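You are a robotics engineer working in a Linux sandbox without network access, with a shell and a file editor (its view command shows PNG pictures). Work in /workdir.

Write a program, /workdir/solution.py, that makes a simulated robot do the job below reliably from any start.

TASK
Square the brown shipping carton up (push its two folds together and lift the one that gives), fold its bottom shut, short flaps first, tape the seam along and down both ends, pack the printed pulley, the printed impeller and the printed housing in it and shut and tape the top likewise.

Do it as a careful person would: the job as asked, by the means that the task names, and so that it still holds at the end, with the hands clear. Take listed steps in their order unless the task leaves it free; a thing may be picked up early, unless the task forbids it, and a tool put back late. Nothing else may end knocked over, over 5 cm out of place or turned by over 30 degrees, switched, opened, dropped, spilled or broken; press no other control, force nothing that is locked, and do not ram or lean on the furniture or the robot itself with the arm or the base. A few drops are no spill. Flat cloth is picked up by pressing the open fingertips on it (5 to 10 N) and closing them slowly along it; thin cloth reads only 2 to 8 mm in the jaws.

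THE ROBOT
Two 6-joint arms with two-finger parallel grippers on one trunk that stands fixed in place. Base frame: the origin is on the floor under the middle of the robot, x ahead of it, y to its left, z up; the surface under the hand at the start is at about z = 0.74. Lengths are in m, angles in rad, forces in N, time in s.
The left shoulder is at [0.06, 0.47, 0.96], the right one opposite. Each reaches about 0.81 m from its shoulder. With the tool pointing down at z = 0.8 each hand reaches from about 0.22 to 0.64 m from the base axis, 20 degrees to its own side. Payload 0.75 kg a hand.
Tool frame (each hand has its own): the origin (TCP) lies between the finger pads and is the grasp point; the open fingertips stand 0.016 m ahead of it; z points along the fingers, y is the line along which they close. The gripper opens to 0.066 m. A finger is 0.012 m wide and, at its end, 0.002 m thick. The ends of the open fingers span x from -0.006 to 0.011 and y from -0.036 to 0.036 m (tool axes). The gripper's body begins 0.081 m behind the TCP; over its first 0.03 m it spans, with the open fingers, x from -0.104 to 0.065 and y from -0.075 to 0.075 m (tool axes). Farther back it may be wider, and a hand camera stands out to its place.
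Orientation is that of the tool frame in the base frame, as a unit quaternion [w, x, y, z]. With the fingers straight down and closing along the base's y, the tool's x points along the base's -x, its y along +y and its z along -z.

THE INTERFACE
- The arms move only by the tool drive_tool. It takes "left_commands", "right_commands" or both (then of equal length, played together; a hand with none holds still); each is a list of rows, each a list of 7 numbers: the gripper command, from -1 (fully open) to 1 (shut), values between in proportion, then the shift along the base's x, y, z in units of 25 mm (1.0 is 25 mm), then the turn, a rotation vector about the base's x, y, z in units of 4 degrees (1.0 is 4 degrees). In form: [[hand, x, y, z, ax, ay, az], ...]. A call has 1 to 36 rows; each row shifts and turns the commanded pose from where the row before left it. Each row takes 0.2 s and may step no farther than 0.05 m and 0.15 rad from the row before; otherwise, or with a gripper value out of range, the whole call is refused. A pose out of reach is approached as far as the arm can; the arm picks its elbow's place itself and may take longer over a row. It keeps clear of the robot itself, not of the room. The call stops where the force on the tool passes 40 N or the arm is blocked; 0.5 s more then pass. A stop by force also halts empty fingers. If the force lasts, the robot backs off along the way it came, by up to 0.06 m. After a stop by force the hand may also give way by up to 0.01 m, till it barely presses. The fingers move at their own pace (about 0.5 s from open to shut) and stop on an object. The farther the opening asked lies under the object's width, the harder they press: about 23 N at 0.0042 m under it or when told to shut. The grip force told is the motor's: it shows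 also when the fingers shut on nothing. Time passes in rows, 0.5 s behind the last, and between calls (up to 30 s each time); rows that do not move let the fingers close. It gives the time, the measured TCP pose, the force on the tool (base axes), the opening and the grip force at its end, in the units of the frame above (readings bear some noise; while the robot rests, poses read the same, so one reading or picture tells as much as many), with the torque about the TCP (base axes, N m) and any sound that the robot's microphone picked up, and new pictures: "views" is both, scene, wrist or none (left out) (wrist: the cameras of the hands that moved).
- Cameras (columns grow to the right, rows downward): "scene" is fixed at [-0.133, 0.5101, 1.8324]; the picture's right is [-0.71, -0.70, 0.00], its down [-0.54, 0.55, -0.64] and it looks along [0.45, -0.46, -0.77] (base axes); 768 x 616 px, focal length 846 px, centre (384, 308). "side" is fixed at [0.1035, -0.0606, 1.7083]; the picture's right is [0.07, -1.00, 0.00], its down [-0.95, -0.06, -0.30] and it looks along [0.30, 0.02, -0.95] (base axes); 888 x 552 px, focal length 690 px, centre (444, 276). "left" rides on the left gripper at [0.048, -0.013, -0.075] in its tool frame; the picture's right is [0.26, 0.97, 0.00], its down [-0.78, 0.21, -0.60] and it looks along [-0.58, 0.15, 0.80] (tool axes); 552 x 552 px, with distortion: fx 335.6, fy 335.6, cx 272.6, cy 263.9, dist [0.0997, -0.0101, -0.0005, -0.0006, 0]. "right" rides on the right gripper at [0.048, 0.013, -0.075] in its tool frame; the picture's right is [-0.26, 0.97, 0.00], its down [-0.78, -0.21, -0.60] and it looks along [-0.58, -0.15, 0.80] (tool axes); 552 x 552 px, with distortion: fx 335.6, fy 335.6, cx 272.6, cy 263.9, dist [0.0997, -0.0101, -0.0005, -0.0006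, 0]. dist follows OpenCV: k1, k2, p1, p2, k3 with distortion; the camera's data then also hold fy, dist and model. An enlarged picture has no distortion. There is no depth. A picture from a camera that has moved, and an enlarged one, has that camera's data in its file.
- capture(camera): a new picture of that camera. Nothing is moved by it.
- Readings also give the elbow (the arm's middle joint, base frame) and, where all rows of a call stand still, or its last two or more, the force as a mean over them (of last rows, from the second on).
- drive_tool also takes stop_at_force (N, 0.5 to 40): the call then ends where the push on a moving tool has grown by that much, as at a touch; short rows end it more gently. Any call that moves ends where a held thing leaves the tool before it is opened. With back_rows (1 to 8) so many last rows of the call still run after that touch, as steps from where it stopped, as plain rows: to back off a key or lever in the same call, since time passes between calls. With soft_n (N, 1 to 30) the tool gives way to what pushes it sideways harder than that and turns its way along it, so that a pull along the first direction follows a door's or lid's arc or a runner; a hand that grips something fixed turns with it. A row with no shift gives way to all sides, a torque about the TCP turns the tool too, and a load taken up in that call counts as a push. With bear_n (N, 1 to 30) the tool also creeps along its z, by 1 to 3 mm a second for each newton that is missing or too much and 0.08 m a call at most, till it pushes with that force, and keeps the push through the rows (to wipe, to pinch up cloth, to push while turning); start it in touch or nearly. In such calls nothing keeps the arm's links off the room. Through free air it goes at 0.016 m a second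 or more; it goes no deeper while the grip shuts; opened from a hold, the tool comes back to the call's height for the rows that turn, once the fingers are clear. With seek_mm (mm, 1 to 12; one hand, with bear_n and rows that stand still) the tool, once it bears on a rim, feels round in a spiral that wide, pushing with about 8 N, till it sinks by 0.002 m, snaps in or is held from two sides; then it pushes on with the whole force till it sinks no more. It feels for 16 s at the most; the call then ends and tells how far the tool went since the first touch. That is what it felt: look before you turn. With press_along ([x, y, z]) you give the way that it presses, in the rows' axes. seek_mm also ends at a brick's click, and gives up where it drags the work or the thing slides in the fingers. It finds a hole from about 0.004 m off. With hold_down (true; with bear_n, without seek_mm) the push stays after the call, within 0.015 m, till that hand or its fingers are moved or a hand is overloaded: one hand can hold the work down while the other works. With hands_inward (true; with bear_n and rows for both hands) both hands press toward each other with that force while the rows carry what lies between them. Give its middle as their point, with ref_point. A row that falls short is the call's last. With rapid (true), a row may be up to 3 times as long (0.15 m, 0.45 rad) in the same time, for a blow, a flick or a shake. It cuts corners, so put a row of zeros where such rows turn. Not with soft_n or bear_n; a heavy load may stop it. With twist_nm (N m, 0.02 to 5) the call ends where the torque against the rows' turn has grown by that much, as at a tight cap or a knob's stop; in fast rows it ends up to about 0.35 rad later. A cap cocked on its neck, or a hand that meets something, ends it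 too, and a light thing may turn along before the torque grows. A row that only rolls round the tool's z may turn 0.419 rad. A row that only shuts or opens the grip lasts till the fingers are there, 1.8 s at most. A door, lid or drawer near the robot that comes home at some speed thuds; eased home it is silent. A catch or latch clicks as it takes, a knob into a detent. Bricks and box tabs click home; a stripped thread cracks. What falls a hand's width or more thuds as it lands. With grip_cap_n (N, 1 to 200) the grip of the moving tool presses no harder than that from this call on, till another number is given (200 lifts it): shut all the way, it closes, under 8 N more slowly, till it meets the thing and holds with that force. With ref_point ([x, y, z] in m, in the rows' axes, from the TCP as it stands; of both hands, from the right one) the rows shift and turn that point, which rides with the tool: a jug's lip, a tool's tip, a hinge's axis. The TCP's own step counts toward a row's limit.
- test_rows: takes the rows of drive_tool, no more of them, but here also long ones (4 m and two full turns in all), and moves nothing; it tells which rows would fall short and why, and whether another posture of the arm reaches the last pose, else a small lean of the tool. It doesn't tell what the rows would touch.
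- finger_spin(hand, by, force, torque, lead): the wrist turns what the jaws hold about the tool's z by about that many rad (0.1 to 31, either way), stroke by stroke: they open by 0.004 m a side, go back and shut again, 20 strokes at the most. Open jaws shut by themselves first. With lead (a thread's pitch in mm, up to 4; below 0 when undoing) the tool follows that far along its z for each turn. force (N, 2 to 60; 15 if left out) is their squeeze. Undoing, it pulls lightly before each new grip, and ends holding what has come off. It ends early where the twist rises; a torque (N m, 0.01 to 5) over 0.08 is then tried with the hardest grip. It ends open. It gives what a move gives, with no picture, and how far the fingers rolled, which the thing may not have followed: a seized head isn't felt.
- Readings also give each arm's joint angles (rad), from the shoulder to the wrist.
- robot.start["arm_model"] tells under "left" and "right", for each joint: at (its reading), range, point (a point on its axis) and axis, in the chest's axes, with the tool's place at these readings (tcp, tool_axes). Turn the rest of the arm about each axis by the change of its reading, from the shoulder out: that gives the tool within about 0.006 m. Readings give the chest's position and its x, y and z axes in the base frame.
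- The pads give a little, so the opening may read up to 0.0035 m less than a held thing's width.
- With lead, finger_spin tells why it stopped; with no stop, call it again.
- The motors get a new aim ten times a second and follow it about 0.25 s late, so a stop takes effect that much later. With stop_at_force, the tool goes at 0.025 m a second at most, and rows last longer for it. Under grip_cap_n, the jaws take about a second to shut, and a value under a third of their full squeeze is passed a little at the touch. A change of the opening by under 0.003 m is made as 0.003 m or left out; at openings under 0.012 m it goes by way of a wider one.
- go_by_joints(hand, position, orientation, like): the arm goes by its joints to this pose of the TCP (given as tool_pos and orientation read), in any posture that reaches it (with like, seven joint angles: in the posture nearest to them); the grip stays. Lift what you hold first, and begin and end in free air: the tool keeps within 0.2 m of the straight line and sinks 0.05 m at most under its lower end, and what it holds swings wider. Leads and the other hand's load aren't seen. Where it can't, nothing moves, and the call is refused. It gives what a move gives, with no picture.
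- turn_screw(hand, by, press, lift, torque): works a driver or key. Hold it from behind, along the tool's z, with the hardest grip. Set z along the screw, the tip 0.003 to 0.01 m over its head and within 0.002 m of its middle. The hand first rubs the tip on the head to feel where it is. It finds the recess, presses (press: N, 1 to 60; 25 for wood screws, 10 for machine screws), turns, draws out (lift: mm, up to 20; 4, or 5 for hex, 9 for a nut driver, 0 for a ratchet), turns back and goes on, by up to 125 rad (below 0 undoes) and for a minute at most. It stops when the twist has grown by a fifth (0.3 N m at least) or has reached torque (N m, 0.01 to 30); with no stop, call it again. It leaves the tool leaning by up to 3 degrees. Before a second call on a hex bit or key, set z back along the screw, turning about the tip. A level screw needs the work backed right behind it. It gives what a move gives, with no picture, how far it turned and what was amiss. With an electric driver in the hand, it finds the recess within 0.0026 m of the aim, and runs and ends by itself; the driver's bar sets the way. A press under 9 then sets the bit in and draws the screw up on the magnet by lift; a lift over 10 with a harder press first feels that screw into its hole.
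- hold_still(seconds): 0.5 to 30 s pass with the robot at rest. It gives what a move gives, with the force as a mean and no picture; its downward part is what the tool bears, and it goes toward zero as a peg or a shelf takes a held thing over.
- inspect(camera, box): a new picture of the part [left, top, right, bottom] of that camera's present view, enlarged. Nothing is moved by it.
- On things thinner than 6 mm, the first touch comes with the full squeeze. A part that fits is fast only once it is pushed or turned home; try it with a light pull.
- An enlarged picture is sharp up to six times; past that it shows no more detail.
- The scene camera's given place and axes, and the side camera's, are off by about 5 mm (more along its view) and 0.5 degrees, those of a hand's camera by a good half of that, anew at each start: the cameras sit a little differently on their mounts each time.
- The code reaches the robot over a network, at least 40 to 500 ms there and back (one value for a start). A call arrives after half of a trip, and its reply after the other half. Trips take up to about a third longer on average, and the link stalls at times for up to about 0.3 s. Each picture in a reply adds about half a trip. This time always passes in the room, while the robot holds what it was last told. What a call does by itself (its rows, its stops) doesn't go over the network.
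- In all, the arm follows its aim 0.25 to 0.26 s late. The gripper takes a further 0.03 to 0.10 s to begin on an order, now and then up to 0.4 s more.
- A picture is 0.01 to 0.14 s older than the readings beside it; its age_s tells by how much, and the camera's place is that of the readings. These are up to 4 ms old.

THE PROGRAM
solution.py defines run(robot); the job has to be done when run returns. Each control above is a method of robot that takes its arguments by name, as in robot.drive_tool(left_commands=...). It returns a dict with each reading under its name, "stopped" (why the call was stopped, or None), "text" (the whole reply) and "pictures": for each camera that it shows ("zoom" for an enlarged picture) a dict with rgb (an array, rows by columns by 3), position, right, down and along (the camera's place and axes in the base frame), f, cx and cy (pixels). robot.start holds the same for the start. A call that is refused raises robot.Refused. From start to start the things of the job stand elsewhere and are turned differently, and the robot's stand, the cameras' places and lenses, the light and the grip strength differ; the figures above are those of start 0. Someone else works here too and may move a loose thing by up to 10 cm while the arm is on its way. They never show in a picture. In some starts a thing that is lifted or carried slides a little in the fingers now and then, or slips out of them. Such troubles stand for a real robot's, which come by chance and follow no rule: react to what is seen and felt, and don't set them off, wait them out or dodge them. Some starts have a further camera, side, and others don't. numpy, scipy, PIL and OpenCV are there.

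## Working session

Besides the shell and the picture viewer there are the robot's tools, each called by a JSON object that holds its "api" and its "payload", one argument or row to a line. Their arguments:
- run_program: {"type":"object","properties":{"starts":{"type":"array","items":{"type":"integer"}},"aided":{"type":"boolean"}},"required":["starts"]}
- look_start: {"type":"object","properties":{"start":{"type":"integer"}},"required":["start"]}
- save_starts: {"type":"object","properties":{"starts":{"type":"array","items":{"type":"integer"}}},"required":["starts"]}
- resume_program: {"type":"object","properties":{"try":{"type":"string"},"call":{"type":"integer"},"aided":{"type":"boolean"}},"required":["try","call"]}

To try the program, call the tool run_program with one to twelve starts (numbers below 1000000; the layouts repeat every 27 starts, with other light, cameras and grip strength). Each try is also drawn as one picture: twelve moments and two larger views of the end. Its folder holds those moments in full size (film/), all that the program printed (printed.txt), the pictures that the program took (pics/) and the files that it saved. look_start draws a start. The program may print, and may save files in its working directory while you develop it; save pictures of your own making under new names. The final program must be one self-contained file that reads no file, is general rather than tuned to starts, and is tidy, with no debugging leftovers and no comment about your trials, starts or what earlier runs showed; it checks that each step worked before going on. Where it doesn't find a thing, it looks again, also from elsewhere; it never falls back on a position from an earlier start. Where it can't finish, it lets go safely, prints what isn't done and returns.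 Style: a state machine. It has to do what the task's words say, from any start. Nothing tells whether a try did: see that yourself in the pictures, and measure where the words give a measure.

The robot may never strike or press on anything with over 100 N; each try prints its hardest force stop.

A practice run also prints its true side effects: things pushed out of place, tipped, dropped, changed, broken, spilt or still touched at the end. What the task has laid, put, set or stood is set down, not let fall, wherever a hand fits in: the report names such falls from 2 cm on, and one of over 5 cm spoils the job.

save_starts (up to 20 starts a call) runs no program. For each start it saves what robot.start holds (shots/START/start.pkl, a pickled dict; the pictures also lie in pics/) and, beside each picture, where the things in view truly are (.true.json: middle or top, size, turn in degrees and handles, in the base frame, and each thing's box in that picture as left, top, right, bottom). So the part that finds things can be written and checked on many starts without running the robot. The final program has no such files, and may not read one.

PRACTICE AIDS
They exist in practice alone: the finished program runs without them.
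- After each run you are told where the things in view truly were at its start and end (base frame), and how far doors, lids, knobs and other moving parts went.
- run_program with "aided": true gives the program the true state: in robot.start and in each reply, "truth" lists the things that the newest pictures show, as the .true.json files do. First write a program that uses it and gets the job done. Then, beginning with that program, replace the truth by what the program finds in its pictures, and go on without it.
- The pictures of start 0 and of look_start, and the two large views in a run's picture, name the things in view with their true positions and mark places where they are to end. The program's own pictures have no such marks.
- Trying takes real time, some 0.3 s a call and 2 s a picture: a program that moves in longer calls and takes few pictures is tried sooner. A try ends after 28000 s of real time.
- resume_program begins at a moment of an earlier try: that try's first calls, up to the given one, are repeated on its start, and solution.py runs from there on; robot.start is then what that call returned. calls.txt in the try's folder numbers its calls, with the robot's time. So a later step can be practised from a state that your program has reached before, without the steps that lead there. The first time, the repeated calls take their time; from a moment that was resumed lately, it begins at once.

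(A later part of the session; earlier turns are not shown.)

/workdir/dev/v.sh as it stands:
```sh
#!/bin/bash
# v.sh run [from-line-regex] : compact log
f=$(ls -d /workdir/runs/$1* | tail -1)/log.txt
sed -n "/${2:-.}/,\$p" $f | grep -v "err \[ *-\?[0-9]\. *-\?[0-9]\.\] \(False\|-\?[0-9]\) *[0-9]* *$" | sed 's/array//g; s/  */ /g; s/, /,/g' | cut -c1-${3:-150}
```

```bash
cd /workdir; dev/v.sh 066 . 150 | sed 's/\[ /[/g; s/TOP//; s/ sq88//; s/P\[[^]]*\] //g'
```

```text
>fold_long #480 t=797
 #489 l[403 33 832] m[3 -1 0] r[408 -156 862] m[2 3 2] (392,-45) y-180 f[-32,88,-18,87] 
 #491 l[398 29 833] m[-2 -6 1] r[405 -138 875] m[-1 8 4] (391,-50) y-179 f[-32,88,17,87] 
 #493 l[394 26 833] m[-6 -9 1] r[402 -119 868] m[-3 7 -1] (390,-51) y-179 f[-32,88,41,88] 
 #495 l[395 26 833] m[-5 -8 1] r[403 -107 855] m[-2 3 -4] (391,-50) y-179 f[-32,88,60,89] 
 #497 l[400 31 832] m[0 -3 0] r[406 -102 836] m[1 -3 -3] (393,-46) y-179 f[-32,88,78,89] 
 #499 l[402 34 831] m[2 0 -2] r[408 -101 822] m[2 -6 -2] (394,-44) y-179 f[-32,90,90,90] 
 #501 l[403 34 830] m[2 0 -2] r[408 -101 822] m[3 -6 -2] (394,-44) y-179 f[-32,90,90,90] 
 #503 l[401 86 829] m[1 2 -3] r[408 -101 822] m[3 -6 -2] (394,-44) y-179 f[-32,90,90,90] 
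 #505 l[366 102 882] m[1 1 -3] r[407 -101 821] m[2 -6 -3] (394,-44) y-179 f[-32,90,90,90] 
 #507 l[366 70 903] m[1 0 -1] r[407 -101 821] m[2 -6 -3] (394,-44) y-179 f[-32,90,90,90] 
 #509 l[367 59 910] m[2 0 0] r[407 -101 821] m[2 -6 -3] (394,-44) y-179 f[-32,90,90,90] 
 #511 l[366 33 918] m[1 -3 2] r[408 -101 822] m[3 -5 -2] (394,-44) y-179 f[-11,90,90,90] 
 #513 l[360 0 917] m[-5 -7 4] r[408 -101 822] m[2 -5 -2] (393,-44) y-179 f[16,90,90,90] 
 #515 l[355 -23 903] m[-5 -5 2] r[408 -101 822] m[3 -5 -2] (394,-44) y-179 f[37,90,90,90] 
 #517 l[354 -41 882] m[-4 -5 1] r[408 -100 822] m[2 -5 -2] (394,-44) y-179 f[61,90,90,90] 
 #519 l[352 -49 852] m[-6 -4 -3] r[408 -101 822] m[2 -5 -3] (394,-44) y-179 f[88,90,90,90] 
 #521 l[352 -49 848] m[-6 -4 -1] r[408 -101 822] m[2 -5 -3] (394,-44) y-179 f[90,90,90,90] 
 #523 l[352 -48 848] m[-6 -3 -1] r[408 -100 822] m[2 -4 -2] (394,-43) y-178 f[90,90,90,90] 
 #525 l[352 -47 848] m[-6 -2 -2] r[405 -175 881] m[0 1 -3] (394,-43) y-178 f[90,90,90,90] 
 #527 l[352 -48 848] m[-6 -2 -2] r[384 -209 1056] m[-1 1 -2] (394,-43) y-178 f[90,90,90,90] 
 #529 l[352 -48 849] m[-6 -3 -1] r[346 -266 1098] m[1 1 -4] (394,-43) y-178 f[90,90,90,90] 
 #531 l[352 -47 848] m[-6 -2 -1] r[347 -301 1021] m[-1 1 -3] (394,-42) y-178 f[90,90,90,90] 
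 fit #535 (390,-46) y-178 f[90,90,88,90] | true TOP(394,-42) y-178 sq88 f[90,90,90,90] d6 
>take_gun #535 t=848
 gun #539 (([449.,-455.]),-10.4) | true ([0.454,-0.454,0.769],-10.0,0)
 hold #554 dip 39.3 [-61. -18.5 29. ]
>tape_far_wall #555 t=884
 tape_far_wall -37(126,-12,-41 l8)r . .r -14(125,-13,-15 l12) .r .
>tape_seam #566 t=896
tape_seam: the tape does not take on the seam
HALT
END #598 t=935 cpu=81 mem=226
```

```bash
cd /workdir; ls; cat dev/x.py; cat dev/j.py; cat dev/mk.sh; wc -l src/*.py; ls runs | tail -20
```

```text
__pycache__
dev
mont.py
pics
runs
shots
solution.py
src
start0
summ.py
FIX=False; MAXT=1; TRACE=('fold_long',); TRACE_ROWS=5
def STOP(J,name):
    return name=='return_gun'


# ---- dev harness
import pickle,time,os,base64,zlib,traceback,sys
np.set_printoptions(precision=3,suppress=True,linewidth=190)
ROLL=True; TR={}; LOG=[]; RESUME=None; FIX=True; STOP=None; MAXT=6; DUMP=True; VERB=(); TRACE=(); TRACE_ROWS=4; TRACE_CAM='side'
TRACE_IF=lambda J: any(norm(p)>.1 for p in J.arms.push.values())
class Proxy:
    def __init__(s,robot,n=0): s._r=robot; s.n=n; s.start=robot.start; s.Refused=robot.Refused; s.job=None
    def __getattr__(s,k):
        f=getattr(s._r,k)
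        def g(**a):
            s.n+=1; r=f(**a); J=s.job
            for t in r.get('truth') or (): t['call']=s.n; TR[t['name'].replace('brown shipping ','').replace('printed ','')]=t
            if k!='capture' and J is not None:
                A=J.arms; A.reading=r
                LOG.append(dict(n=s.n,state=J.state,line=[f.lineno for f in traceback.extract_stack() if f.name not in('g','run','play','follow','move','<module>','wrapped')][-3:],aim=dict(A.aim),zero=dict(A.zero),push=dict(A.push),r={x:y for x,y in r.items() if x not in('pictures','truth')}))
                if J.state in VERB: show(J,'   ')
                if J.state in TRACE and k=='drive_tool' and TRACE_IF(J):
                    n=s.n; s.capture(camera=TRACE_CAM); T=truth_carton(s.n,J.true); J.true=T or J.true
                    print('  #%d'%n,*['%s%s m%s P%s'%(h[0],((A.pose(h)@A.contact[h])*1e3).round().astype(int),((A.pose(h)@A.contact[h]-A.goal(h)@A.contact[h])*1e3).round().astype(int),A.push[h].round().astype(int)) for h in HANDS],cs(T),gs(s.n),r.get('heard') or '')
            return r
        return g
def freeze(o):
    if isinstance(o,Proxy): return {'__cls__':'Proxy'}
    if isinstance(o,Counter): return {'__cls__':'Counter','v':dict(o)}
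    if isinstance(o,dict): return {k:freeze(v) for k,v in o.items() if k not in('pictures','truth') and not callable(v)}
    if isinstance(o,(list,tuple)): return type(o)(freeze(v) for v in o)
    if type(o).__name__=='View': return {'__cls__':'View','name':o.name,'png':cv2.imencode('.png',o.rgb)[1],'focal':o.focal,'centre':o.centre,'size':o.size,'pose':freeze(o.pose),'joints':o.joints,'layers':{},'edge':o.edge,'robot':o.robot}
    if type(o).__name__ in globals() and hasattr(o,'__dict__'): return {'__cls__':type(o).__name__,**freeze(o.__dict__)}
    return o
def thaw(o,robot=None):
    if isinstance(o,dict):
        if o.get('__cls__')=='Proxy': return robot
        if o.get('__cls__')=='Counter': return Counter(o['v'])
        if '__cls__' in o:
            c=globals()[o['__cls__']]; x=c.__new__(c); x.__dict__.update({k:thaw(v,robot) for k,v in o.items() if k!='__cls__'})
            if c is View: x.rgb=cv2.imdecode(x.png,1)
            return x
        return {k:thaw(v,robot) for k,v in o.items()}
    if isinstance(o,(list,tuple)): return type(o)(thaw(v,robot) for v in o)
    return o
def show(J,tag='',hands=HANDS):
    a=J.arms
    print(tag,'#%d'%J.robot.n,*['%s p%s miss%s g%.0f'%(h[0],np.round(a.pose(h).p*1e3).astype(int),np.round(a.miss(h)*1e3).astype(int),a.gap(h)*1e3) for h in hands],a.reading['stopped'] or '',a.reading.get('heard') or '')
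def truth_carton(since,old=None,TR=TR):
    C=Carton(TOP,(0,0),0,old.square if old else 90,old.flaps if old else None); C.pose=Pose(np.zeros(3),np.eye(3)); pts={}
    for k,t in TR.items():
        w=k.split()
        if w[0]!='carton' or t['call']<since or 'centre' not in t: continue
        if len(w)==1: pts[0]=t['centre']
        elif w[1] not in WALLS: continue
        elif w[2]=='wall': pts[3*WALLS.index(w[1])]=t['centre']; C.square=180-t['now'] if w[1]=='back' else t['now']
        else: pts[3*WALLS.index(w[1])+(1 if w[2]=='top' else 2)]=t['centre']; C.flaps[w[1],TOP if w[2]=='top' else BOTTOM]=t['now']
    if len(pts)<3: return None
    Q=C.panels(); a=np.array([Q[k].mean(0) for k in pts]); b=np.array([pts[k] for k in pts])
    if np.linalg.svd(a-a.mean(0))[1][1]<.01: return None
    R=Rotation.align_vectors(b-b.mean(0),a-a.mean(0))[0].as_matrix(); C.pose=Pose(b.mean(0)-R@a.mean(0),R)
    D=C.moved(Pose(np.zeros(3),np.eye(3))); D.tilt=deg(D.pose.apart(C.pose)[1]); D.lift=C.pose.p[2]-D.pose.p[2]
    return D
def cs(C):
    if C is None: return 'None'
    return '%s(%.0f,%.0f) y%.0f sq%.0f'%({1:'TOP',-1:'BOT'}.get(C.rest,C.rest),*(C.pose.p[:2]*1e3),deg(C.yaw),C.square)+('' if C.rest in WALLS else ' f%s'%[round(x) for x in C.upper(WALLS)])+(' TILT%.0f'%C.tilt if getattr(C,'tilt',0)>3 else '')
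def gs(n):
    t=TR.get('blue tape gun')
    if not t or t['call']<n or not 45<t['tilt']<135: return ''
    h=np.array(t['handles'][0]); d=t['centre']-h; l=math.atan2(d[0],-d[2])-rad(11.25); u=vec(math.sin(l),0,-math.cos(l)); v=vec(math.cos(l),0,math.sin(l))
    p=(h+.235*u-.0325*v+EY*d[1]*2.5)*1e3
    return 'GUN l%.0f t%d y%d [%.0f %.0f %.0f] g%.1f'%(deg(l),t['tilt'],t['yaw'],p[0],p[1],t['foot_top_z'][0]*1e3,spy.job.arms.gap('right')*1e3)
def cdiff(a,b):
    """Largest distance of a panel corner to the nearest true one."""
    A,B=a.panels().reshape(-1,3),b.panels().reshape(-1,3); return np.linalg.norm(A[:,None]-B,axis=-1).min(1).max()
def dump(J,kind,**d):
    if DUMP: pickle.dump(freeze(dict(state=J.state,views=J.seen,TR=dict(TR),n=J.robot.n,since=J.since,hands={h:J.arms.pose(h) for h in HANDS},**d)),open('%s_%03d.pkl'%(kind,J.robot.n),'wb'))
def tpart(J,name):
    t=TR.get(name); return t and t['call']>=J.since and t
def spy(name,report):
    f=globals()[name]
    def g(views,*a,**k):
        if spy.depth: return f(views,*a,**k)
        spy.depth+=1; t=time.process_time()
        try: r=f(views,*a,**k)
        finally: spy.depth-=1
        spy.job.seen=views; spy.job.cpu+=time.process_time()-t
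        return report(spy.job,r,*a,**k)
    globals()[name]=g
spy.depth=0
def r_carton(kind):
    def rep(J,r,*a,**k):
        C=r[1] if isinstance(r,tuple) else r; T=truth_carton(J.since,J.true); J.true=T or J.true
        d=cdiff(C,T) if C and T else 0; bad=T is not None and (C is None or d>.025)
        if kind!='follow' or bad or d>.012: print('    %s #%d'%(kind,J.robot.n),cs(C),'| true',cs(T),'d%.0f'%(d*1e3),'MISSEEN' if bad else '')
        dump(J,'c'+kind,args=a,result=C,true=T)
        if bad and FIX: return (0,T) if isinstance(r,tuple) else T
        return r
    return rep
def r_part(J,r,name,*a):
    t=tpart(J,name); d=r and t and (r[0].p[:2]-t['centre'][:2])*1e3; y=r and t and name=='housing' and deg(wrap(bearing(r[0].R[:,0])-rad(t['yaw']),math.pi))
    bad=bool(t and (r is None or norm(d)>10 or abs(y)>10 or r[1]!=(name!='housing')))
    if J.state!='choose' or bad: print('    %s #%d'%(name,J.robot.n),r and (r[0].p[:2]*1e3).round(),'err',None if d is None or d is False else np.round(d),y and round(y),t and t['tilt'] or '',('MISSEEN',t['centre']) if bad else '')
    if J.state!='choose': dump(J,'p'+name,args=a,result=r)
    return r
def r_gun(J,r,*a):
    t=tpart(J,'blue tape gun'); print('    gun #%d'%J.robot.n,r and ((r.p[:2]*1e3).round(),round(deg(bearing(r.R[:,0])),1)),'| true',t and (t['centre'],t['yaw'],t['tilt'])); dump(J,'gun',args=a,result=r)
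    return r
def r_hold(J,r,*a):
    print('    hold #%d dip %.1f'%(J.robot.n,deg(math.asin(-r.R[2,2]))),(r.p*1e3).round(1)); dump(J,'hold',args=a,result=r); return r
for _n,_r in dict(find_carton=r_carton('find'),find_flat_carton=r_carton('flat'),follow_carton=r_carton('follow'),fit_carton=r_carton('fit'),find_part=r_part,find_gun=r_gun,fit_hold=r_hold).items(): spy(_n,_r)
def look_tape(J):
    J.withdraw(); J.pictures(); C=truth_carton(J.since,J.true) or J.carton; A=J.arms; rows=[]
    yaw=wrap(C.yaw,math.pi); S=placed(*C.pose.p[:2],yaw,C.pose.p[2]+.053)
    for side in (1,-1):
        t=S@vec(side*.1135,0,-.035); best=[]
        for h,az,dip,d in itertools.product(HANDS,(-50,-25,0,25,50),(30,45,60),(.18,.24)):
            P=peering(h,t,90+90*side+az,dip,d)
            if ease(h,[P])>.05 and clearance(J.heights(),P@HAND_BODY)>.02: best.append((math.cos(rad(az))*math.cos(rad(dip)),h,P))
        if not best: continue
        _,h,P=max(best,key=lambda b:b[0]); A.swing({h:P},rest=2); v=J.pictures([h],False)[0]; J.withdraw([h])
        y,z=np.meshgrid(np.linspace(-.08,.08,480)*side,np.linspace(.01,-.11,360)); im=v.sample(v.rgb,S@np.stack([0*y+side*.1135,y,z],-1))
        im=np.clip(im*(140/max(im[60:300].mean(),10)),0,255).astype(np.uint8)
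        for k in range(0,11): im[30+30*k,:12+12*(k%5==0)]=255
        rows.append(im)
    v=J.pictures(())[-1]; x,y=np.meshgrid(np.linspace(-.13,.13,480),np.linspace(.0975,-.0975,360)); rows.append(v.sample(v.rgb,S@np.stack([x,y,0*x],-1)))
    cv2.imwrite('tape_%d.png'%J.robot.n,np.hstack(rows)[...,::-1])
def roller_true(J):
    r=J.robot; n=r.n+1; r.capture(camera=J.fixed[-1]); T=truth_carton(n,J.true) or J.true; J.true=T; t=TR.get('blue tape gun')
    if not t or t['call']<n or T is None: return None
    h=np.array(t['handles'][0]); d=t['centre']-h; l=math.atan2(d[0],-d[2])-rad(11.25); u=vec(math.sin(l),0,-math.cos(l)); v=vec(math.cos(l),0,math.sin(l))
    p=h+.235*u-.0325*v+EY*d[1]*2.5; p[2]=t['foot_top_z'][0]+.012
    return np.round(placed(*T.pose.p[:2],wrap(T.yaw,math.pi),T.pose.p[2]+.053).inverse()@p*1e3).astype(int),round(deg(l))
class Halt(BaseException): pass
STATES='calibrate survey choose clear lay square_up roll turn fold_short spread pack fold_long take_gun tape_far_wall tape_seam tape_near_wall cut return_gun finish'.split()
def run(robot):
    global print
    import builtins; real=builtins.print; out=open('log.txt','w')
    def print(*a,**k): k['file']=out; real(*a,**k); out.flush()
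    robot=Proxy(robot); first='calibrate'; J=Job(robot); J.true=None; J.since=0; J.cpu=0; J.state=None
    if RESUME:
        robot.n,first,old=pickle.loads(zlib.decompress(base64.b64decode(RESUME))); old=thaw(old,robot); J.arms.__dict__.update(old.__dict__.pop('arms').__dict__); J.__dict__.update(old.__dict__); J.visits['trouble']=0; J.edge=J.edge or J.ground.edge
    robot.job=spy.job=J; J.seen=None
    def play(*a,f=J.arms.play,**k):
        global ROWS
        ROWS=TRACE_ROWS if J.state in TRACE and (k.get('push') or TRACE_IF(J)) else 36
        return f(*a,**k)
    J.arms.play=play
    def pictures(*a,f=J.pictures):
        if J.state!='survey': J.since=robot.n+1
        return f(*a)
    J.pictures=pictures
    marks=[]
    def lead(points,*a,f=J.lead_roller,**k):
        r=f(points,*a,**k); p=points[-1]; on=abs(p[3])+abs(p[4])>2; H=str(J.arms.reading.get('heard'))
        if on:
            t=roller_true(J) if ROLL and (not marks or len(marks)%3==0) else None
            marks.append(('%.0f'%(p[0 if J.state=='tape_seam' else 2 if J.state=='cut' else 1]*(1 if J.state=='cut' else 1e3))+'(%d,%d,%d l%d)'%(*t[0],t[1]) if t else '.')+'r'*('rip' in H)+'S'*('snap' in H))
        if marks and (not on or 'snap' in H): print('      ',J.state,' '.join(marks)); marks.clear()
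        return r
    J.lead_roller=lead
    for name in STATES:
        def wrapped(f=getattr(J,name),name=name):
            J.state=name; J.seen=None
            if name!='calibrate':
                J.visits[name,len(J.taped)]-=1; pickle.dump((robot.n,name,freeze(J)),open('ck_%03d_%s.pkl'%(robot.n,name),'wb')); J.visits[name,len(J.taped)]+=1
            if name!='choose': print('>%s #%d t=%.0f'%(name,robot.n,J.arms.reading['clock']))
            if STOP and STOP(J,name) or J.visits['trouble']>=MAXT: raise Halt()
            return f()
        setattr(J,name,wrapped)
    try: J.run(first)
    except Halt: print('HALT')
    except Exception: traceback.print_exc(file=out); real('CRASH')
    print('END #%d t=%.0f cpu=%.0f mem=%d'%(robot.n,J.arms.reading['clock'],J.cpu,__import__('resource').getrusage(0).ru_maxrss/1e3))
    pickle.dump(LOG,open('log.pkl','wb')); real('END',J.state,'#%d t=%.0f troubles'%(robot.n,J.arms.reading['clock']),J.visits['trouble'])
#!/bin/bash
# usage: dev/mk.sh [-r checkpoint.pkl] files...
cd /workdir; R=""
if [ "$1" = "-r" ]; then R=$2; shift 2; fi
cat "$@" > solution.py
if [ -n "$R" ]; then python - "$R" >> solution.py <<'P'
import sys,zlib,base64
print("\nRESUME=%r"%base64.b64encode(zlib.compress(open(sys.argv[1],'rb').read())).decode())
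P
fi
python -m py_compile solution.py
  192 src/10_geo.py
  230 src/20_arms.py
  246 src/30_cams.py
   98 src/40_carton.py
  243 src/50_sight.py
   74 src/60_ground.py
  889 src/70_job.py
 1972 total
052_start123
053_start123
054_start123
055_start123
056_start123
057_start123
058_start123
059_start123
060_start123
061_start123
062_start123
063_start123
064_start114
064_start117
064_start121
064_start125
064_start130
064_start132
065_start121
066_start121
```

```bash
cd /workdir; cat src/70_job.py
```

```text
# --------------------------------------------------------------------- job

NO_PUSH = {hand: np.zeros(3) for hand in HANDS}
GAPS = {"pulley": (0.02, 0.058), "impeller": (0.02, 0.058), "housing": (0.028, 0.054), "gun": (0.016, 0.028)}
SLOTS = {"pulley": (-0.027, -0.036), "housing": (0.027, -0.032), "impeller": (-0.008, 0.036)}  # along and across
FLOOR = TABLE + 2 * CARD
ROLLER, TEETH, ROLLER_RADIUS = vec(0.142, -0.051, 0.028), vec(0.1295, -0.0255, 0.028), 0.012
AT_WALL = LONG / 2 + CARD + ROLLER_RADIUS  # from the carton's middle to the roller on an end wall
NEAR_LEAN = 56
GUN_WEIGHT, GUN_MIDDLE = 3.5, vec(0.02, -0.005, 0.025)
GRIP_FIRM, GRIP_STIFFNESS = 0.22, 3.7  # beyond this torque the gun turns about the fingers' length, by N m a rad
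GUN_ALOFT = Pose(vec(0.4, -0.42, 1.04), axes(-EZ, x=-EY))
SHUT_ANGLE = 68  # long flaps that are let go spring back farther than this
MOST_VISITS = 9


def flap_axes(out, angle):
    """Along a flap from its crease, and the normal of its outer face."""
    c, s = math.cos(rad(angle)), math.sin(rad(angle))
    return EZ * c - out * s, out * c + EZ * s


def stations(first, last, step):
    return np.linspace(first, last, max(math.ceil(abs(last - first) / step), 1) + 1)


class Job:
    """The state machine. A state is a method that gives the name of the next state, or None to choose anew."""

    def __init__(self, robot):
        self.robot, self.arms = robot, Arms(robot, self.crowding)
        self.fixed = [name for name in robot.start["pictures"] if name not in HANDS]
        self.errors, self.lookout = {}, {hand: [forward(hand, PARK)] for hand in HANDS}
        self.carton = self.expected = self.ground = self.gun = self.home = self.hold = self.seam = None
        self.edge, self.middle, self.shelf, self.drift = 0.0, 0.39, 0.36, np.zeros(3)
        self.parts, self.held, self.packed, self.visits = {}, {}, set(), Counter()

    def run(self, state="calibrate"):
        while state != "done":
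            self.visits[state, len(self.taped)] += 1
            if state != "choose" and self.visits[state, len(self.taped)] > MOST_VISITS or self.visits["trouble"] > 25:
                return self.give_up(state)
            try:
                state = getattr(self, state)() or "choose"
            except (Trouble, self.robot.Refused) as trouble:
                print("%s: %s" % (state, trouble))
                self.visits["trouble"] += 1
                self.back_off()
                state = "choose" if self.ground else state

    @property
    def taped(self):
        return self.carton.taped if self.carton else ()

    @property
    def end(self):
        """The end of the carton that is to be shut next."""
        return TOP if BOTTOM in self.taped else BOTTOM

    def choose(self):
        """Looks at the carton and picks the step that its state calls for."""
        if "gun" in self.held.values() or self.gun.apart(self.home)[0] > 0.025:
            return "return_gun"
        self.see_carton()
        carton = self.carton
        if TOP in self.taped:
            return "finish"
        if self.in_the_way():
            return "clear"
        if carton.rest in LONG_WALLS and carton.square < 60:
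            return "lay" if carton.square < 10 and self.lies_amiss() else "square_up"
        if carton.rest != self.end:
            return "roll"
        if self.stands_amiss():
            return "roll" if min(carton.upper(LONG_WALLS)) > 30 and abs(self.misfit()[0]) < 0.7 else "turn"
        if self.to_pack():
            return "spread" if max(carton.upper(LONG_WALLS)) > -35 else "pack"
        return "fold_short" if min(carton.upper(SHORT_WALLS)) < 78 else "fold_long"

    def finish(self):
        self.arms.swing({hand: PARK for hand in HANDS})
        print("The carton is packed and taped shut.")
        return "done"

    def give_up(self, state):
        try:
            if self.held.get("right") == "gun":
                self.return_gun()
            for hand in list(self.held):
                self.put_aside(hand)
            self.arms.swing({hand: PARK for hand in HANDS})
        except (Trouble, self.robot.Refused) as trouble:
            print("Letting go: %s" % trouble)
        steps = {"taping the bottom": BOTTOM in self.taped, **{"packing the " + name: name in self.packed for name in PARTS},
                 "taping the top": TOP in self.taped}
        print("Stuck at %s. Not done: %s." % (state, ", ".join(step for step, done in steps.items() if not done)))

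    def back_off(self):
        """After trouble: lets go of the carton, notes what is still in the hands and lifts them clear."""
        arms = self.arms
        for hand in sorted(HANDS, key=lambda hand: hand not in self.held):
            if not self.holds(hand):
                self.held.pop(hand, None)
                arms.load[hand], arms.contact[hand] = (0.0, np.zeros(3)), EZ * TIP
            back = arms.pose(hand) - arms.pose(hand).R[:, 2] * 0.03
            high = back + EZ * np.clip(1.0 - back.p[2], 0, 0.15)
            moves = [lambda: arms.press({hand: np.zeros(3)}),
                     lambda: hand in self.held or arms.set_grip({hand: opening(arms.gap(hand) + 0.015)}, grip_cap_n=200),
                     lambda: arms.move({hand: back}, step=0.015), lambda: arms.move({hand: high}, step=0.025),
                     lambda: arms.anchor(hand, arms.aim[hand])]
            for move in moves:
                try:
                    move()
                except (Trouble, self.robot.Refused):
                    continue

    # ---- looking

    def pictures(self, hands=HANDS, fixed=True):
        names = [*hands, *self.fixed * fixed]
        views = [View(name, self.robot.capture(camera=name)["pictures"][name], self.arms, self.edge) for name in names]
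        return [view.correct(self.arms.zero, self.errors) for view in views]

    def withdraw(self, hands=HANDS, choice=0):
        """The hands go up to where they look at the middle of the table."""
        self.arms.grip.update({hand: OPEN for hand in hands if hand not in self.held})
        self.arms.swing({hand: self.lookout[hand][choice % len(self.lookout[hand])] for hand in hands})

    def peer(self, hand, target, choice=0, fixed=True):
        """Pictures of a place on the table with the hand's camera over it."""
        poses = [peering(hand, vec(*target[:2], TABLE), azimuth, dip, 0.4) for dip in (69, 55) for azimuth in range(0, 360, 45)]
        poses = [pose for pose in poses if ease(hand, [pose]) > 0.1 and pose.p[1] * SIDE[hand] > 0.05]
        if poses:
            poses.sort(key=lambda pose: np.abs(inverse(hand, pose)[3:] - PARK[3:]).sum())
            self.arms.grip[hand] = OPEN
            self.arms.swing({hand: poses[choice % len(poses)]})
        return self.pictures([hand], fixed)

    def sweep(self, hands=HANDS, choice=0):
        """Pictures of the table from above, half by half."""
        views = []
        for hand in hands:
            for y in (0.1, 0.3, 0.5):
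                views += self.peer(hand, vec(0.42, y * SIDE[hand]), choice, False)
            self.withdraw([hand])
        return views + self.pictures(hands)

    def calibrate(self):
        arms, views = self.arms, []
        shift = np.radians([3, -2, 2, 8, -5, 15]) * (self.visits["calibrate", 0] - 1)
        for k in range(len(SURVEY)):
            arms.swing({"left": SURVEY[k - 3] + shift, "right": SURVEY[k] + shift}, rest=1, views="wrist")
            views += [View(hand, arms.reading["pictures"][hand], arms) for hand in HANDS]
        arms.swing({hand: PARK for hand in HANDS})
        for hand in HANDS:
            arms.anchor(hand, PARK)
        views += self.pictures(())
        calibration = Calibration(views)
        if not calibration.run():
            raise Trouble("the cameras' pictures of the table do not agree")
        self.errors, self.edge = calibration.errors, table_edge(views)
        cameras = [view.pose.p for view in views[-len(self.fixed):]]
        for hand in HANDS:
            arms.set_zero(hand, calibration.zero[hand])
            self.lookout[hand] = lookouts(hand, vec(self.middle, 0, 0.82), cameras)
        return "survey"

    def survey(self):
        """Finds all things and the free room, and settles where the work is done."""
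        views = self.pictures(()) + self.sweep(choice=self.visits["survey", 0] - 1)
        self.gun = self.home = find_gun(views)
        self.carton = find_flat_carton(views)
        self.parts = {name: find_part(views, name, self.gun) for name in PARTS}
        for name, found in {"tape gun": self.gun, "carton": self.carton, **self.parts}.items():
            if found is None:
                raise Trouble("the %s is not seen" % name)
        self.ground = Ground(views, self.edge, self.solids())
        self.middle = float(np.clip(self.ground.depth - 0.19, 0.375, 0.395))
        self.shelf = max(0.34, self.flat_place()[1] + 0.375)

    def see_carton(self):
        for choice in range(3):
            self.withdraw(choice=3 * choice)
            views = self.pictures()
            carton = find_carton(views, [guess for guess in (self.expected, self.carton) if guess], choice > 0)
            if carton:
                self.carton, self.expected = carton, None
                for name in set(PARTS) - self.packed - set(self.held.values()):
                    was = self.parts[name][0]
                    if cover(views, PARTS[name], was) < -150:
                        self.parts[name] = find_part(views, name, self.gun, around(was.p, 0.16)) or self.parts[name]
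                return
        raise Trouble("the carton is not seen")

    def confirm_carton(self):
        """With the hands about to touch it, makes sure that the carton is still where it was seen."""
        carton = follow_carton(self.pictures(()), self.carton)
        if carton.apart(self.carton) > 0.012:
            self.carton = carton
            raise Trouble("the carton has been moved")

    def solids(self, but=None):
        solids = [] if but == "carton" else list(self.carton.panels())
        solids += [] if but == "gun" else solids_of(GUN, self.gun) + [self.gun @ GUN_FRAME]
        for name in set(PARTS) - self.packed - {but}:
            solids += solids_of(PARTS[name], self.parts[name][0])
        return solids

    def heights(self, but=None):
        return stamp(self.ground.heights, self.solids(but))

    def crowding(self, hand):
        """A measure of how near a pose brings the hand and its load to things, and to the other hand at its pose."""
        heights = self.heights(self.held.get(hand)) if self.ground else BARE
        heights = stamp(heights, self.expected.panels() if self.expected else [])
        body = HAND_BODY
        if self.held.get(hand) == "gun":
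            body = np.concatenate([body, self.hold.inverse() @ GUN_FRAME])

        def measure(pose, other):
            points = pose @ body
            room = min(clearance(heights, points), points[:, 2].min() - TABLE, cdist(points, other @ HAND_BODY).min() - 0.025)
            return max(0.035 - room, 0)

        return measure

    def alone(self, hand, goal):
        """One hand swings to its goal while the other gets out of the way."""
        self.arms.swing({hand: goal, OTHER[hand]: PARK})

    # ---- the parts

    def holds(self, hand):
        low, high = GAPS.get(self.held.get(hand), (1, 0))
        return low < self.arms.gap(hand) < high

    def check_hold(self, hand):
        if not self.holds(hand):
            raise Trouble("the %s is not in the %s hand" % (self.held[hand], hand))

    def in_the_way(self):
        if self.to_pack():
            names = [name for name in self.to_pack() if not self.packing_grips(name)]
        else:
            names = [name for name in set(PARTS) - self.packed if self.parts[name][0].p[1] < self.shelf - 0.02]
        return list(self.held.values()) or sorted(names, key=lambda name: -self.parts[name][0].p[1])

    def to_pack(self):
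        return [name for name in PARTS if name not in self.packed] if self.end == self.carton.rest == TOP else []

    def packing_grips(self, name):
        return grips("left", *self.parts[name], [70])

    def seek_part(self, name):
        """Looks for a part that is not where it was: in the carton, then all over the table."""
        if self.to_pack() and self.is_inside(name):
            return self.packed.add(name)
        self.withdraw()
        for choice in range(2):
            found = find_part(self.sweep(choice=choice), name, self.gun)
            if found:
                self.parts[name] = found
                return None
        raise Trouble("the %s is not seen" % name)

    def pick(self, hand, name, choices):
        """Takes a part by the best of the grips that choices() gives. Gives the part's pose in the hand, or None."""
        arms = self.arms
        arms.grip[hand] = OPEN
        for _ in range(4):
            grip = roomiest(hand, choices(), self.heights(name))
            if grip is None:
                return None
            self.alone(hand, grip + EZ * 0.09)
            arms.move({hand: grip + EZ * 0.05})
            was = self.parts[name][0]
            found = find_part(self.pictures([hand]), name, self.gun, around(was.p, 0.12))
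            if found is None:
                arms.move({hand: grip + EZ * 0.12})
                return self.seek_part(name)
            self.parts[name] = found
            if norm(found[0].p - was.p) < 0.015 and (near := sorted(choices(), key=lambda pose: pose.apart(grip)[1])):
                if near[0].apart(grip)[1] < 0.3:
                    return self.close_on(hand, name, near[0])
            arms.move({hand: grip + EZ * 0.09})
        raise Trouble("the %s keeps moving" % name)

    def close_on(self, hand, name, grip):
        arms = self.arms
        arms.move({hand: grip + EZ * 0.035})
        arms.settle([hand])
        arms.move({hand: grip}, step=0.012)
        if arms.miss(hand)[2] > 0.004 and arms.reading[hand + "_ft_force"][2] > 15:
            raise Trouble("the fingers came down on something")
        arms.settle([hand], 0.004, 1)
        self.held[hand] = name
        arms.set_grip({hand: SHUT})
        self.check_hold(hand)
        self.hold = Pose(grip.p - EZ * GRIP_HEIGHT, placed(0, 0, bearing(np.cross(grip.R[:, 1], EZ))).R).inverse() @ grip
        arms.move({hand: grip + EZ * 0.08}, step=0.025)
        self.check_hold(hand)
        return self.hold

    def release(self, hand, width=0.066):
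        self.check_hold(hand)
        self.arms.set_grip({hand: opening(width)})
        return self.held.pop(hand)

    def put_aside(self, hand):
        """Sets the held part down: the left hand out of the carton's way, the right hand in the left's reach."""
        arms, name = self.arms, self.held[hand]
        heights = self.heights(name)
        wish = vec(0.35, self.shelf) if hand == "left" else vec(0.4, 0.1)
        room = cv2.distanceTransform((heights <= TABLE).astype(np.uint8), cv2.DIST_L2, 5) * WORKTOP.cell
        x, y = np.moveaxis(WORKTOP.xy, -1, 0)
< truncated lines 316-614 >
...lf.reach(lambda gap: folding(first, gap), 0.05, 0.04, {hand: OPEN for hand in HANDS})
        self.expected = self.carton.but(flaps={(wall, self.carton.rest): 90 for wall in SHORT_WALLS})
        self.bend(folding, first, 100)
        self.bend(folding, 100, 153)
        self.bend(lambda angle: {hand: touch(hand, angle, 0, 0) for hand in HANDS}, 148, 75)
        self.arms.shift({hand: EZ * 0.1 + EY * 0.04 * SIDE[hand] for hand in HANDS})

    def spread(self):
        """Bends the long flaps outward, so that a hand fits between them."""
        def touch(hand, angle, gap, torque):
            root, out, _ = flaps[hand]
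            along, normal = flap_axes(out, angle)
            R = axes(slanted(-out, np.interp(-angle, [0, 90], [86, 65])), x=-np.cross(out, EZ) * SIDE[hand])
            pose = tip_at(root + along * 0.058 - normal * (CARD / 2 + gap), R, (0, -0.033 * np.sign(R[:, 1] @ out), 0))
            return pose, normal * torque / 0.058 * np.interp(-angle, [0, 50], [0.5, 1])

        def spreading(angle, gap=0.0):
            return {hand: touch(hand, min(angle, flaps[hand][2]), gap, 0.33) for hand in HANDS}

        flaps = self.flaps(LONG_WALLS)
        first = max(angle for *_, angle in flaps.values())
        self.reach(lambda gap: spreading(first, gap), 0.013, 0.06, {hand: OPEN for hand in HANDS})
        self.expected = self.carton.but(flaps={(wall, TOP): -47 for wall in LONG_WALLS})
        self.bend(spreading, first, -90)
        self.bend(lambda angle: {hand: touch(hand, angle, 0.004, 0) for hand in HANDS}, -88, -40)
        self.arms.shift({hand: EZ * 0.1 for hand in HANDS})

    def fold_long(self):
        """Folds the right flap shut while the left hand backs the wall, then the left flap while the right hand sits
        astride the rim. The left hand's fingers end astride the seam, where they hold both flaps."""
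        def touch(hand, angle, gap=0.0):
            root, out, rest = flaps[hand]
            ahead, (along, normal) = np.cross(out, EZ) * SIDE[hand], flap_axes(out, angle)
            if hand == "right":
                R = axes(slanted(-out, np.interp(angle, [-47, 0, 60, 90], [10, 45, 57, 50])), x=-ahead)
                lever, aside, corner = 0.051, 0.015, (0, 0.034, 0)
            else:
                first, last = axes(slanted(-out, 50 + min(angle, 0)), x=-ahead), leaning(turn(-EZ * rad(10)) @ ahead, 55)
                R = Pose(root, first).toward(Pose(root, last), np.interp(angle, [10, 80], [0, 1])).R
                lever, aside = 0.058, -np.interp(angle, [10, 40], [0.02, 0.03])
                corner = (np.interp(angle, [10, 40], [0, 0.006]), 0.019, 0)
            pose = tip_at(root + along * lever + ahead * aside + normal * (CARD / 2 + gap), R, corner)
            return pose, -normal * np.interp(angle - min(rest, 30), [0, 55], [0.09, 0.39]) / lever

        def right_flap(angle, gap=0.0):
            (root, out, rest), (pose, push) = flaps["left"], touch("right", angle, gap)
            wall = root + np.cross(out, EZ) * 0.015 - EZ * 0.012 + out * (CARD / 2 + 1.6 * gap)
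            return {"right": (pose, push), "left": (tip_at(wall, touch("left", min(rest, -20))[0].R), -level(push))}

        def left_flap(angle):
            pose, push = touch("left", angle)
            return {"left": (pose, push), "right": (touch("right", 90)[0], -0.7 * level(push) - EZ * 10)}

        arms, carton, flaps = self.arms, self.carton, self.flaps(LONG_WALLS)
        self.reach(lambda gap: right_flap(flaps["right"][2], gap), 0.05, 0.03, {"left": SHUT, "right": OPEN})
        self.bend(right_flap, flaps["right"][2], 90)
        arms.press({"left": np.zeros(3), "right": -EZ * 10})
        arms.shift({"left": flaps["left"][1] * 0.05})
        for gap, grip in ((0.05, SHUT), (0.013, opening(0.036)), (0, opening(0.036))):
            arms.grip["left"] = grip
            arms.move({"left": touch("left", flaps["left"][2], gap)[0]}, step=0.008 + gap / 2)
        self.bend(left_flap, flaps["left"][2], 90)
        arms.press({"left": -EZ * 16, "right": np.zeros(3)})
        arms.shift({"right": vec(0, -0.08, 0.06)})
        arms.grip["right"] = OPEN
        arms.swing({"right": peering("right", carton.pose.p, 90, 40, 0.45)})
        shut = carton.but(square=90, flaps={(wall, carton.rest): 90 for wall in WALLS})
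        seen = fit_carton(self.pictures(["right"]), shut, LONG_WALLS)[1]
        self.carton = self.expected = seen
        if min(seen.upper(LONG_WALLS)) < SHUT_ANGLE:
            raise Trouble("the long flaps are not held shut")
        return "take_gun"

    # ---- the tape

    @staticmethod
    def gun_arc(gun, shares):
        """The hand lifts the handle and tips forward while the roller stays on the table: the gun swings in the fingers."""
        grip = gun @ gun_hold(90, -0.048, 0.025)
        return [grip.about(grip.p, gun.R @ -EY * rad(16 * t)) + gun.R @ vec(1 - math.cos(0.6 * t), 0, math.sin(0.6 * t)) * 0.2
                for t in shares]

    def within_wrist(self, gun):
        """The gun's pose, turned about the grip just so far that the wrist can follow."""
        for angle in sorted(range(-16, 17), key=abs):
            turned = gun.about(gun @ gun_hold(90).p, EZ * rad(angle))
            path = self.gun_arc(turned, (0, 0.5, 1))
            if ease("right", [path[0] + EZ * 0.07, *path, path[-1] + EZ * 0.05]) > 0.06:
                return turned
        raise Trouble("the tape gun is out of reach")

    def grip_gun(self):
        """Looks for the gun, and shuts the fingers on its handle with the hand's camera toward the roll."""
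        arms = self.arms
        for choice in range(4):
            views = self.peer("right", self.gun.p, choice) if choice < 3 else self.sweep(["right"])
            found = find_gun(views, around(self.gun.p, 0.18) if choice < 2 else WORKTOP)
            if found is None:
                continue
            self.gun, gun = found, self.within_wrist(found)
            grip, = self.gun_arc(gun, [0])
            arms.descend({"right": grip + EZ * 0.07}, 0.06)
            if handle_is_at(self.pictures(["right"]), found):
                break
            arms.rise(["right"], 0.06)
        else:
            raise Trouble("the tape gun is not seen")
        arms.grip["right"] = opening(0.05)
        arms.move({"right": grip + EZ * 0.04})
        arms.settle(["right"])
        arms.move({"right": grip}, step=0.015)
        self.held["right"] = "gun"
        arms.set_grip({"right": SHUT})
        self.check_hold("right")
        return gun

    def lift_gun(self):
        arms, gun = self.arms, self.grip_gun()
        arms.load["right"], self.hold = (GUN_WEIGHT, SEATED.inverse() @ GUN_MIDDLE), SEATED
        arms.follow({"right": self.gun_arc(gun, np.linspace(0.2, 1, 5))}, step=0.016, grip_cap_n=11)
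        arms.shift({"right": EZ * 0.05}, step=0.02, rest=3, grip_cap_n=200)
        self.check_hold("right")

    def see_hold(self):
        """Measures how the gun sits in the hand."""
        arms = self.arms
        self.check_hold("right")
        seen = fit_hold(self.pictures(()), arms.pose("right"))
        self.hold = SEATED if norm(seen.inverse() @ ROLLER - SEATED.inverse() @ ROLLER) < 0.016 else seen
        arms.load["right"] = GUN_WEIGHT, self.hold.inverse() @ GUN_MIDDLE
        arms.contact["right"] = self.hold.inverse() @ ROLLER

    def gun_tool(self, along, up, lean, push=(0, 0, 0), aside=0.0):
        """The hand's pose for the roller so far along the seam and above it, while the roller pushes with that force.

        The gun leans toward the robot by so many degrees, or by more where the arm is too short.
        """
        for extra in range(0, 21, 2):
            R = turn(-EY * rad(lean + extra)) @ np.column_stack([-EZ, EX, -EY])
            torque = np.cross(R @ (ROLLER - self.hold.p), push) + np.cross(R @ (GUN_MIDDLE - self.hold.p), EZ * GUN_WEIGHT)
            twist = (torque[1] - np.clip(torque[1], -GRIP_FIRM, GRIP_FIRM)) / GRIP_STIFFNESS
            gun = Pose(vec(along, aside, up) + self.drift - R @ ROLLER, R)
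            pose = self.seam @ gun @ self.hold @ Pose(np.zeros(3), turn(EZ * twist))
            if ease("right", [pose]) > -0.02:
                return pose
        raise Trouble("the seam is out of reach")

    def take_gun(self):
        arms = self.arms
        left_at = self.gun
        self.lift_gun()
        if self.gun.apart(left_at)[0] > 0.02:  # someone has given it a new place
            self.home = self.gun
        top = self.carton.pose.p[2] + CREASE["front"] + CARD / 2
        self.seam, self.drift = placed(*self.carton.pose.p[:2], wrap(self.carton.yaw, math.pi), top), np.zeros(3)
        arms.swing({"right": GUN_ALOFT})
        arms.swing({"right": self.gun_tool(0.09, 0.03, 17, aside=-0.22)})
        self.see_hold()
        arms.follow({"right": [self.gun_tool(0.135, 0.025, 26, aside=aside) for aside in (-0.12, 0)] +
                     [self.gun_tool(AT_WALL + 0.018, -0.02, 22)]})
        return "tape_far_wall"

    def lead_roller(self, points, step=0.012):
        """Leads the roller through points (along, up, lean, push along, push up), and counts the rips of the tape.

        The left hand pushes against it, and tells how the carton moves. Where the roller bears down, its aim follows
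        the carton's give; where it does not push, its aim is put right.
        """
        arms, pushes = self.arms, [vec(point[3], 0, point[4]) for point in points]
        holding, down = arms.pose("left").p, arms.push["left"] * EZ
        arms.follow({"right": [self.gun_tool(*point[:3], push) for point, push in zip(points, pushes)], "left": [arms.goal("left")]},
                    pushes={"right": [self.seam.R @ push for push in pushes],
                            "left": [down - 0.6 * self.seam.R @ level(push) for push in pushes]}, step=step, twist=0.08)
        self.check_hold("right")
        self.seam += level(arms.pose("left").p - holding)
        off = (arms.pose("right") @ arms.contact["right"] - arms.goal("right") @ arms.contact["right"]) @ self.seam.R
        free = np.abs(pushes[-1]) < 2
        self.drift = np.clip(np.where(free, 0.4 * self.drift - 0.6 * off, (self.drift + 0.6 * off) * EZ), -0.015, 0.015)
        return arms.heard("rip")

    def tape_wall(self, side, strokes, lengths):
        """Rolls over an end wall in the strokes (first and last height and lean) that strokes(reach) gives, until the
        last of them has drawn so many lengths of tape."""
        wall, clear = side * AT_WALL, side * (AT_WALL + 0.012)
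        for push, reach, aside in ((3.7, 0, 0.01), (4.3, 0.007, -0.02), (4.3, 0.007, 0.01), (5.5, 0.012, 0)):
            for first, last in strokes(reach):
                points = np.linspace(first, last, len(stations(first[0], last[0], 0.008)))
                self.lead_roller([(clear, *first, 0, 0)])
                rips = sum(self.lead_roller([(wall, *point, -push * side, 0)], 0.007) for point in points)
                self.lead_roller([(wall, *last, 0, 0), (clear, *last, 0, 0)])
            if rips >= lengths:
                return
            if not rips:
                self.seam += self.seam.R @ EY * aside
        raise Trouble("the tape does not take on the end wall")

    def tape_far_wall(self):
        self.tape_wall(1, lambda reach: [((-0.037 - reach, 9), (0.001 + reach, 15))], 3)
        self.lead_roller([(AT_WALL + 0.01, 0.026, 24, 0, 0)])
        return "tape_seam"

    def tape_seam(self):
        """Rolls toward the robot; once the first length holds the flaps, the left hand moves over to the rim."""
        self.lead_roller([(0.099, 0.026, 18, 0, 0)])
        rips = self.lead_roller([(0.098, ROLLER_RADIUS, 16, 0, -force) for force in (0, 7)], 0.007)
        for along in np.linspace(0.098, -0.098, 11):
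            if self.drift[2] < -0.01:
                raise Trouble("the roller has left the top of the carton")
            if 0.03 < along < 0.05:
                self.hold_rim()
            rips += self.lead_roller([(along, ROLLER_RADIUS, np.interp(along, [0.06, 0.1], [8, 16]), -1.5, -7)])
        if rips < 8:
            raise Trouble("the tape does not take on the seam")
        self.lead_roller([(-0.098, ROLLER_RADIUS, 10, 0, 0)])
        self.drift = np.zeros(3)
        self.lead_roller([(-0.103, 0.024, 10, 0, 0), (-AT_WALL - 0.018, 0.022, 30, 0, 0)])
        return "tape_near_wall"

    def hold_rim(self):
        arms = self.arms
        rim = self.seam @ tip_at(vec(0, 0.062, 0.001), leaning(-EY, 45), (0.006, 0, 0))
        arms.press({"left": np.zeros(3)})
        arms.shift({"left": vec(-0.01, 0.02, 0.03)})
        arms.grip["left"] = OPEN
        arms.move({"left": rim + vec(0, 0.01, 0.025)})
        arms.move({"left": rim}, step=0.012)
        arms.bear_down({"left": 20})

    def tape_near_wall(self):
        """At this lean the gun hangs lower and more to the right than the joints tell."""
        self.seam += self.seam.R @ EY * 0.007
        self.tape_wall(-1, lambda reach: [((-0.02, NEAR_LEAN), (-0.002 + reach, NEAR_LEAN)),
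                                          ((-0.016, NEAR_LEAN), (-0.036 - reach, NEAR_LEAN))], 2)
        return "cut"

    def cut(self):
        """Tilts the gun until its teeth part the tape."""
        arms = self.arms
        for lean, push in zip(range(48, 19, -4), np.linspace(3, 6, 8)):
            teeth = (TEETH - ROLLER) @ vec(math.sin(rad(lean)), math.cos(rad(lean)), 0)
            self.lead_roller([(-AT_WALL - max(teeth - ROLLER_RADIUS, 0), -0.036, lean, push, 0)])
            if arms.heard("snap"):
                break
        else:
            raise Trouble("the tape does not part")
        self.expected = self.carton.but(taped=self.taped + (self.end,))
        arms.press({"right": np.zeros(3)})
        arms.shift({"right": self.seam.R @ vec(-0.02, 0, 0.01)}, step=0.01)
        arms.shift({"right": EZ * 0.09}, step=0.025)
        arms.press({"left": np.zeros(3)})
        arms.shift({"left": vec(0, 0.04, 0.08)})
        self.withdraw(["left"])
        arms.shift({"right": vec(0.08, -0.15, 0)})
        return "return_gun"

    def return_gun(self):
        """Lays the gun back where it lay: roller first, then the handle swings down."""
        arms = self.arms
        if "right" not in self.held:
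            self.lift_gun()
        self.check_hold("right")
        home = self.within_wrist(self.home)
        path = self.gun_arc(home, np.linspace(0.96, 0, 6))
        if arms.goal("right").p[1] > -0.33:
            arms.swing({"right": GUN_ALOFT})
        arms.descend({"right": path[0] + EZ * 0.015}, 0.075, step=0.02)
        arms.load["right"] = 1.5, np.zeros(3)
        arms.follow({"right": path}, step=0.012)
        arms.load["right"], arms.contact["right"] = (0.0, np.zeros(3)), EZ * TIP
        self.release("right", 0.05)
        arms.rise(["right"], 0.12)
        self.gun = find_gun(self.peer("right", home.p), around(home.p, 0.15)) or home


def run(robot):
    Job(robot).run()
```

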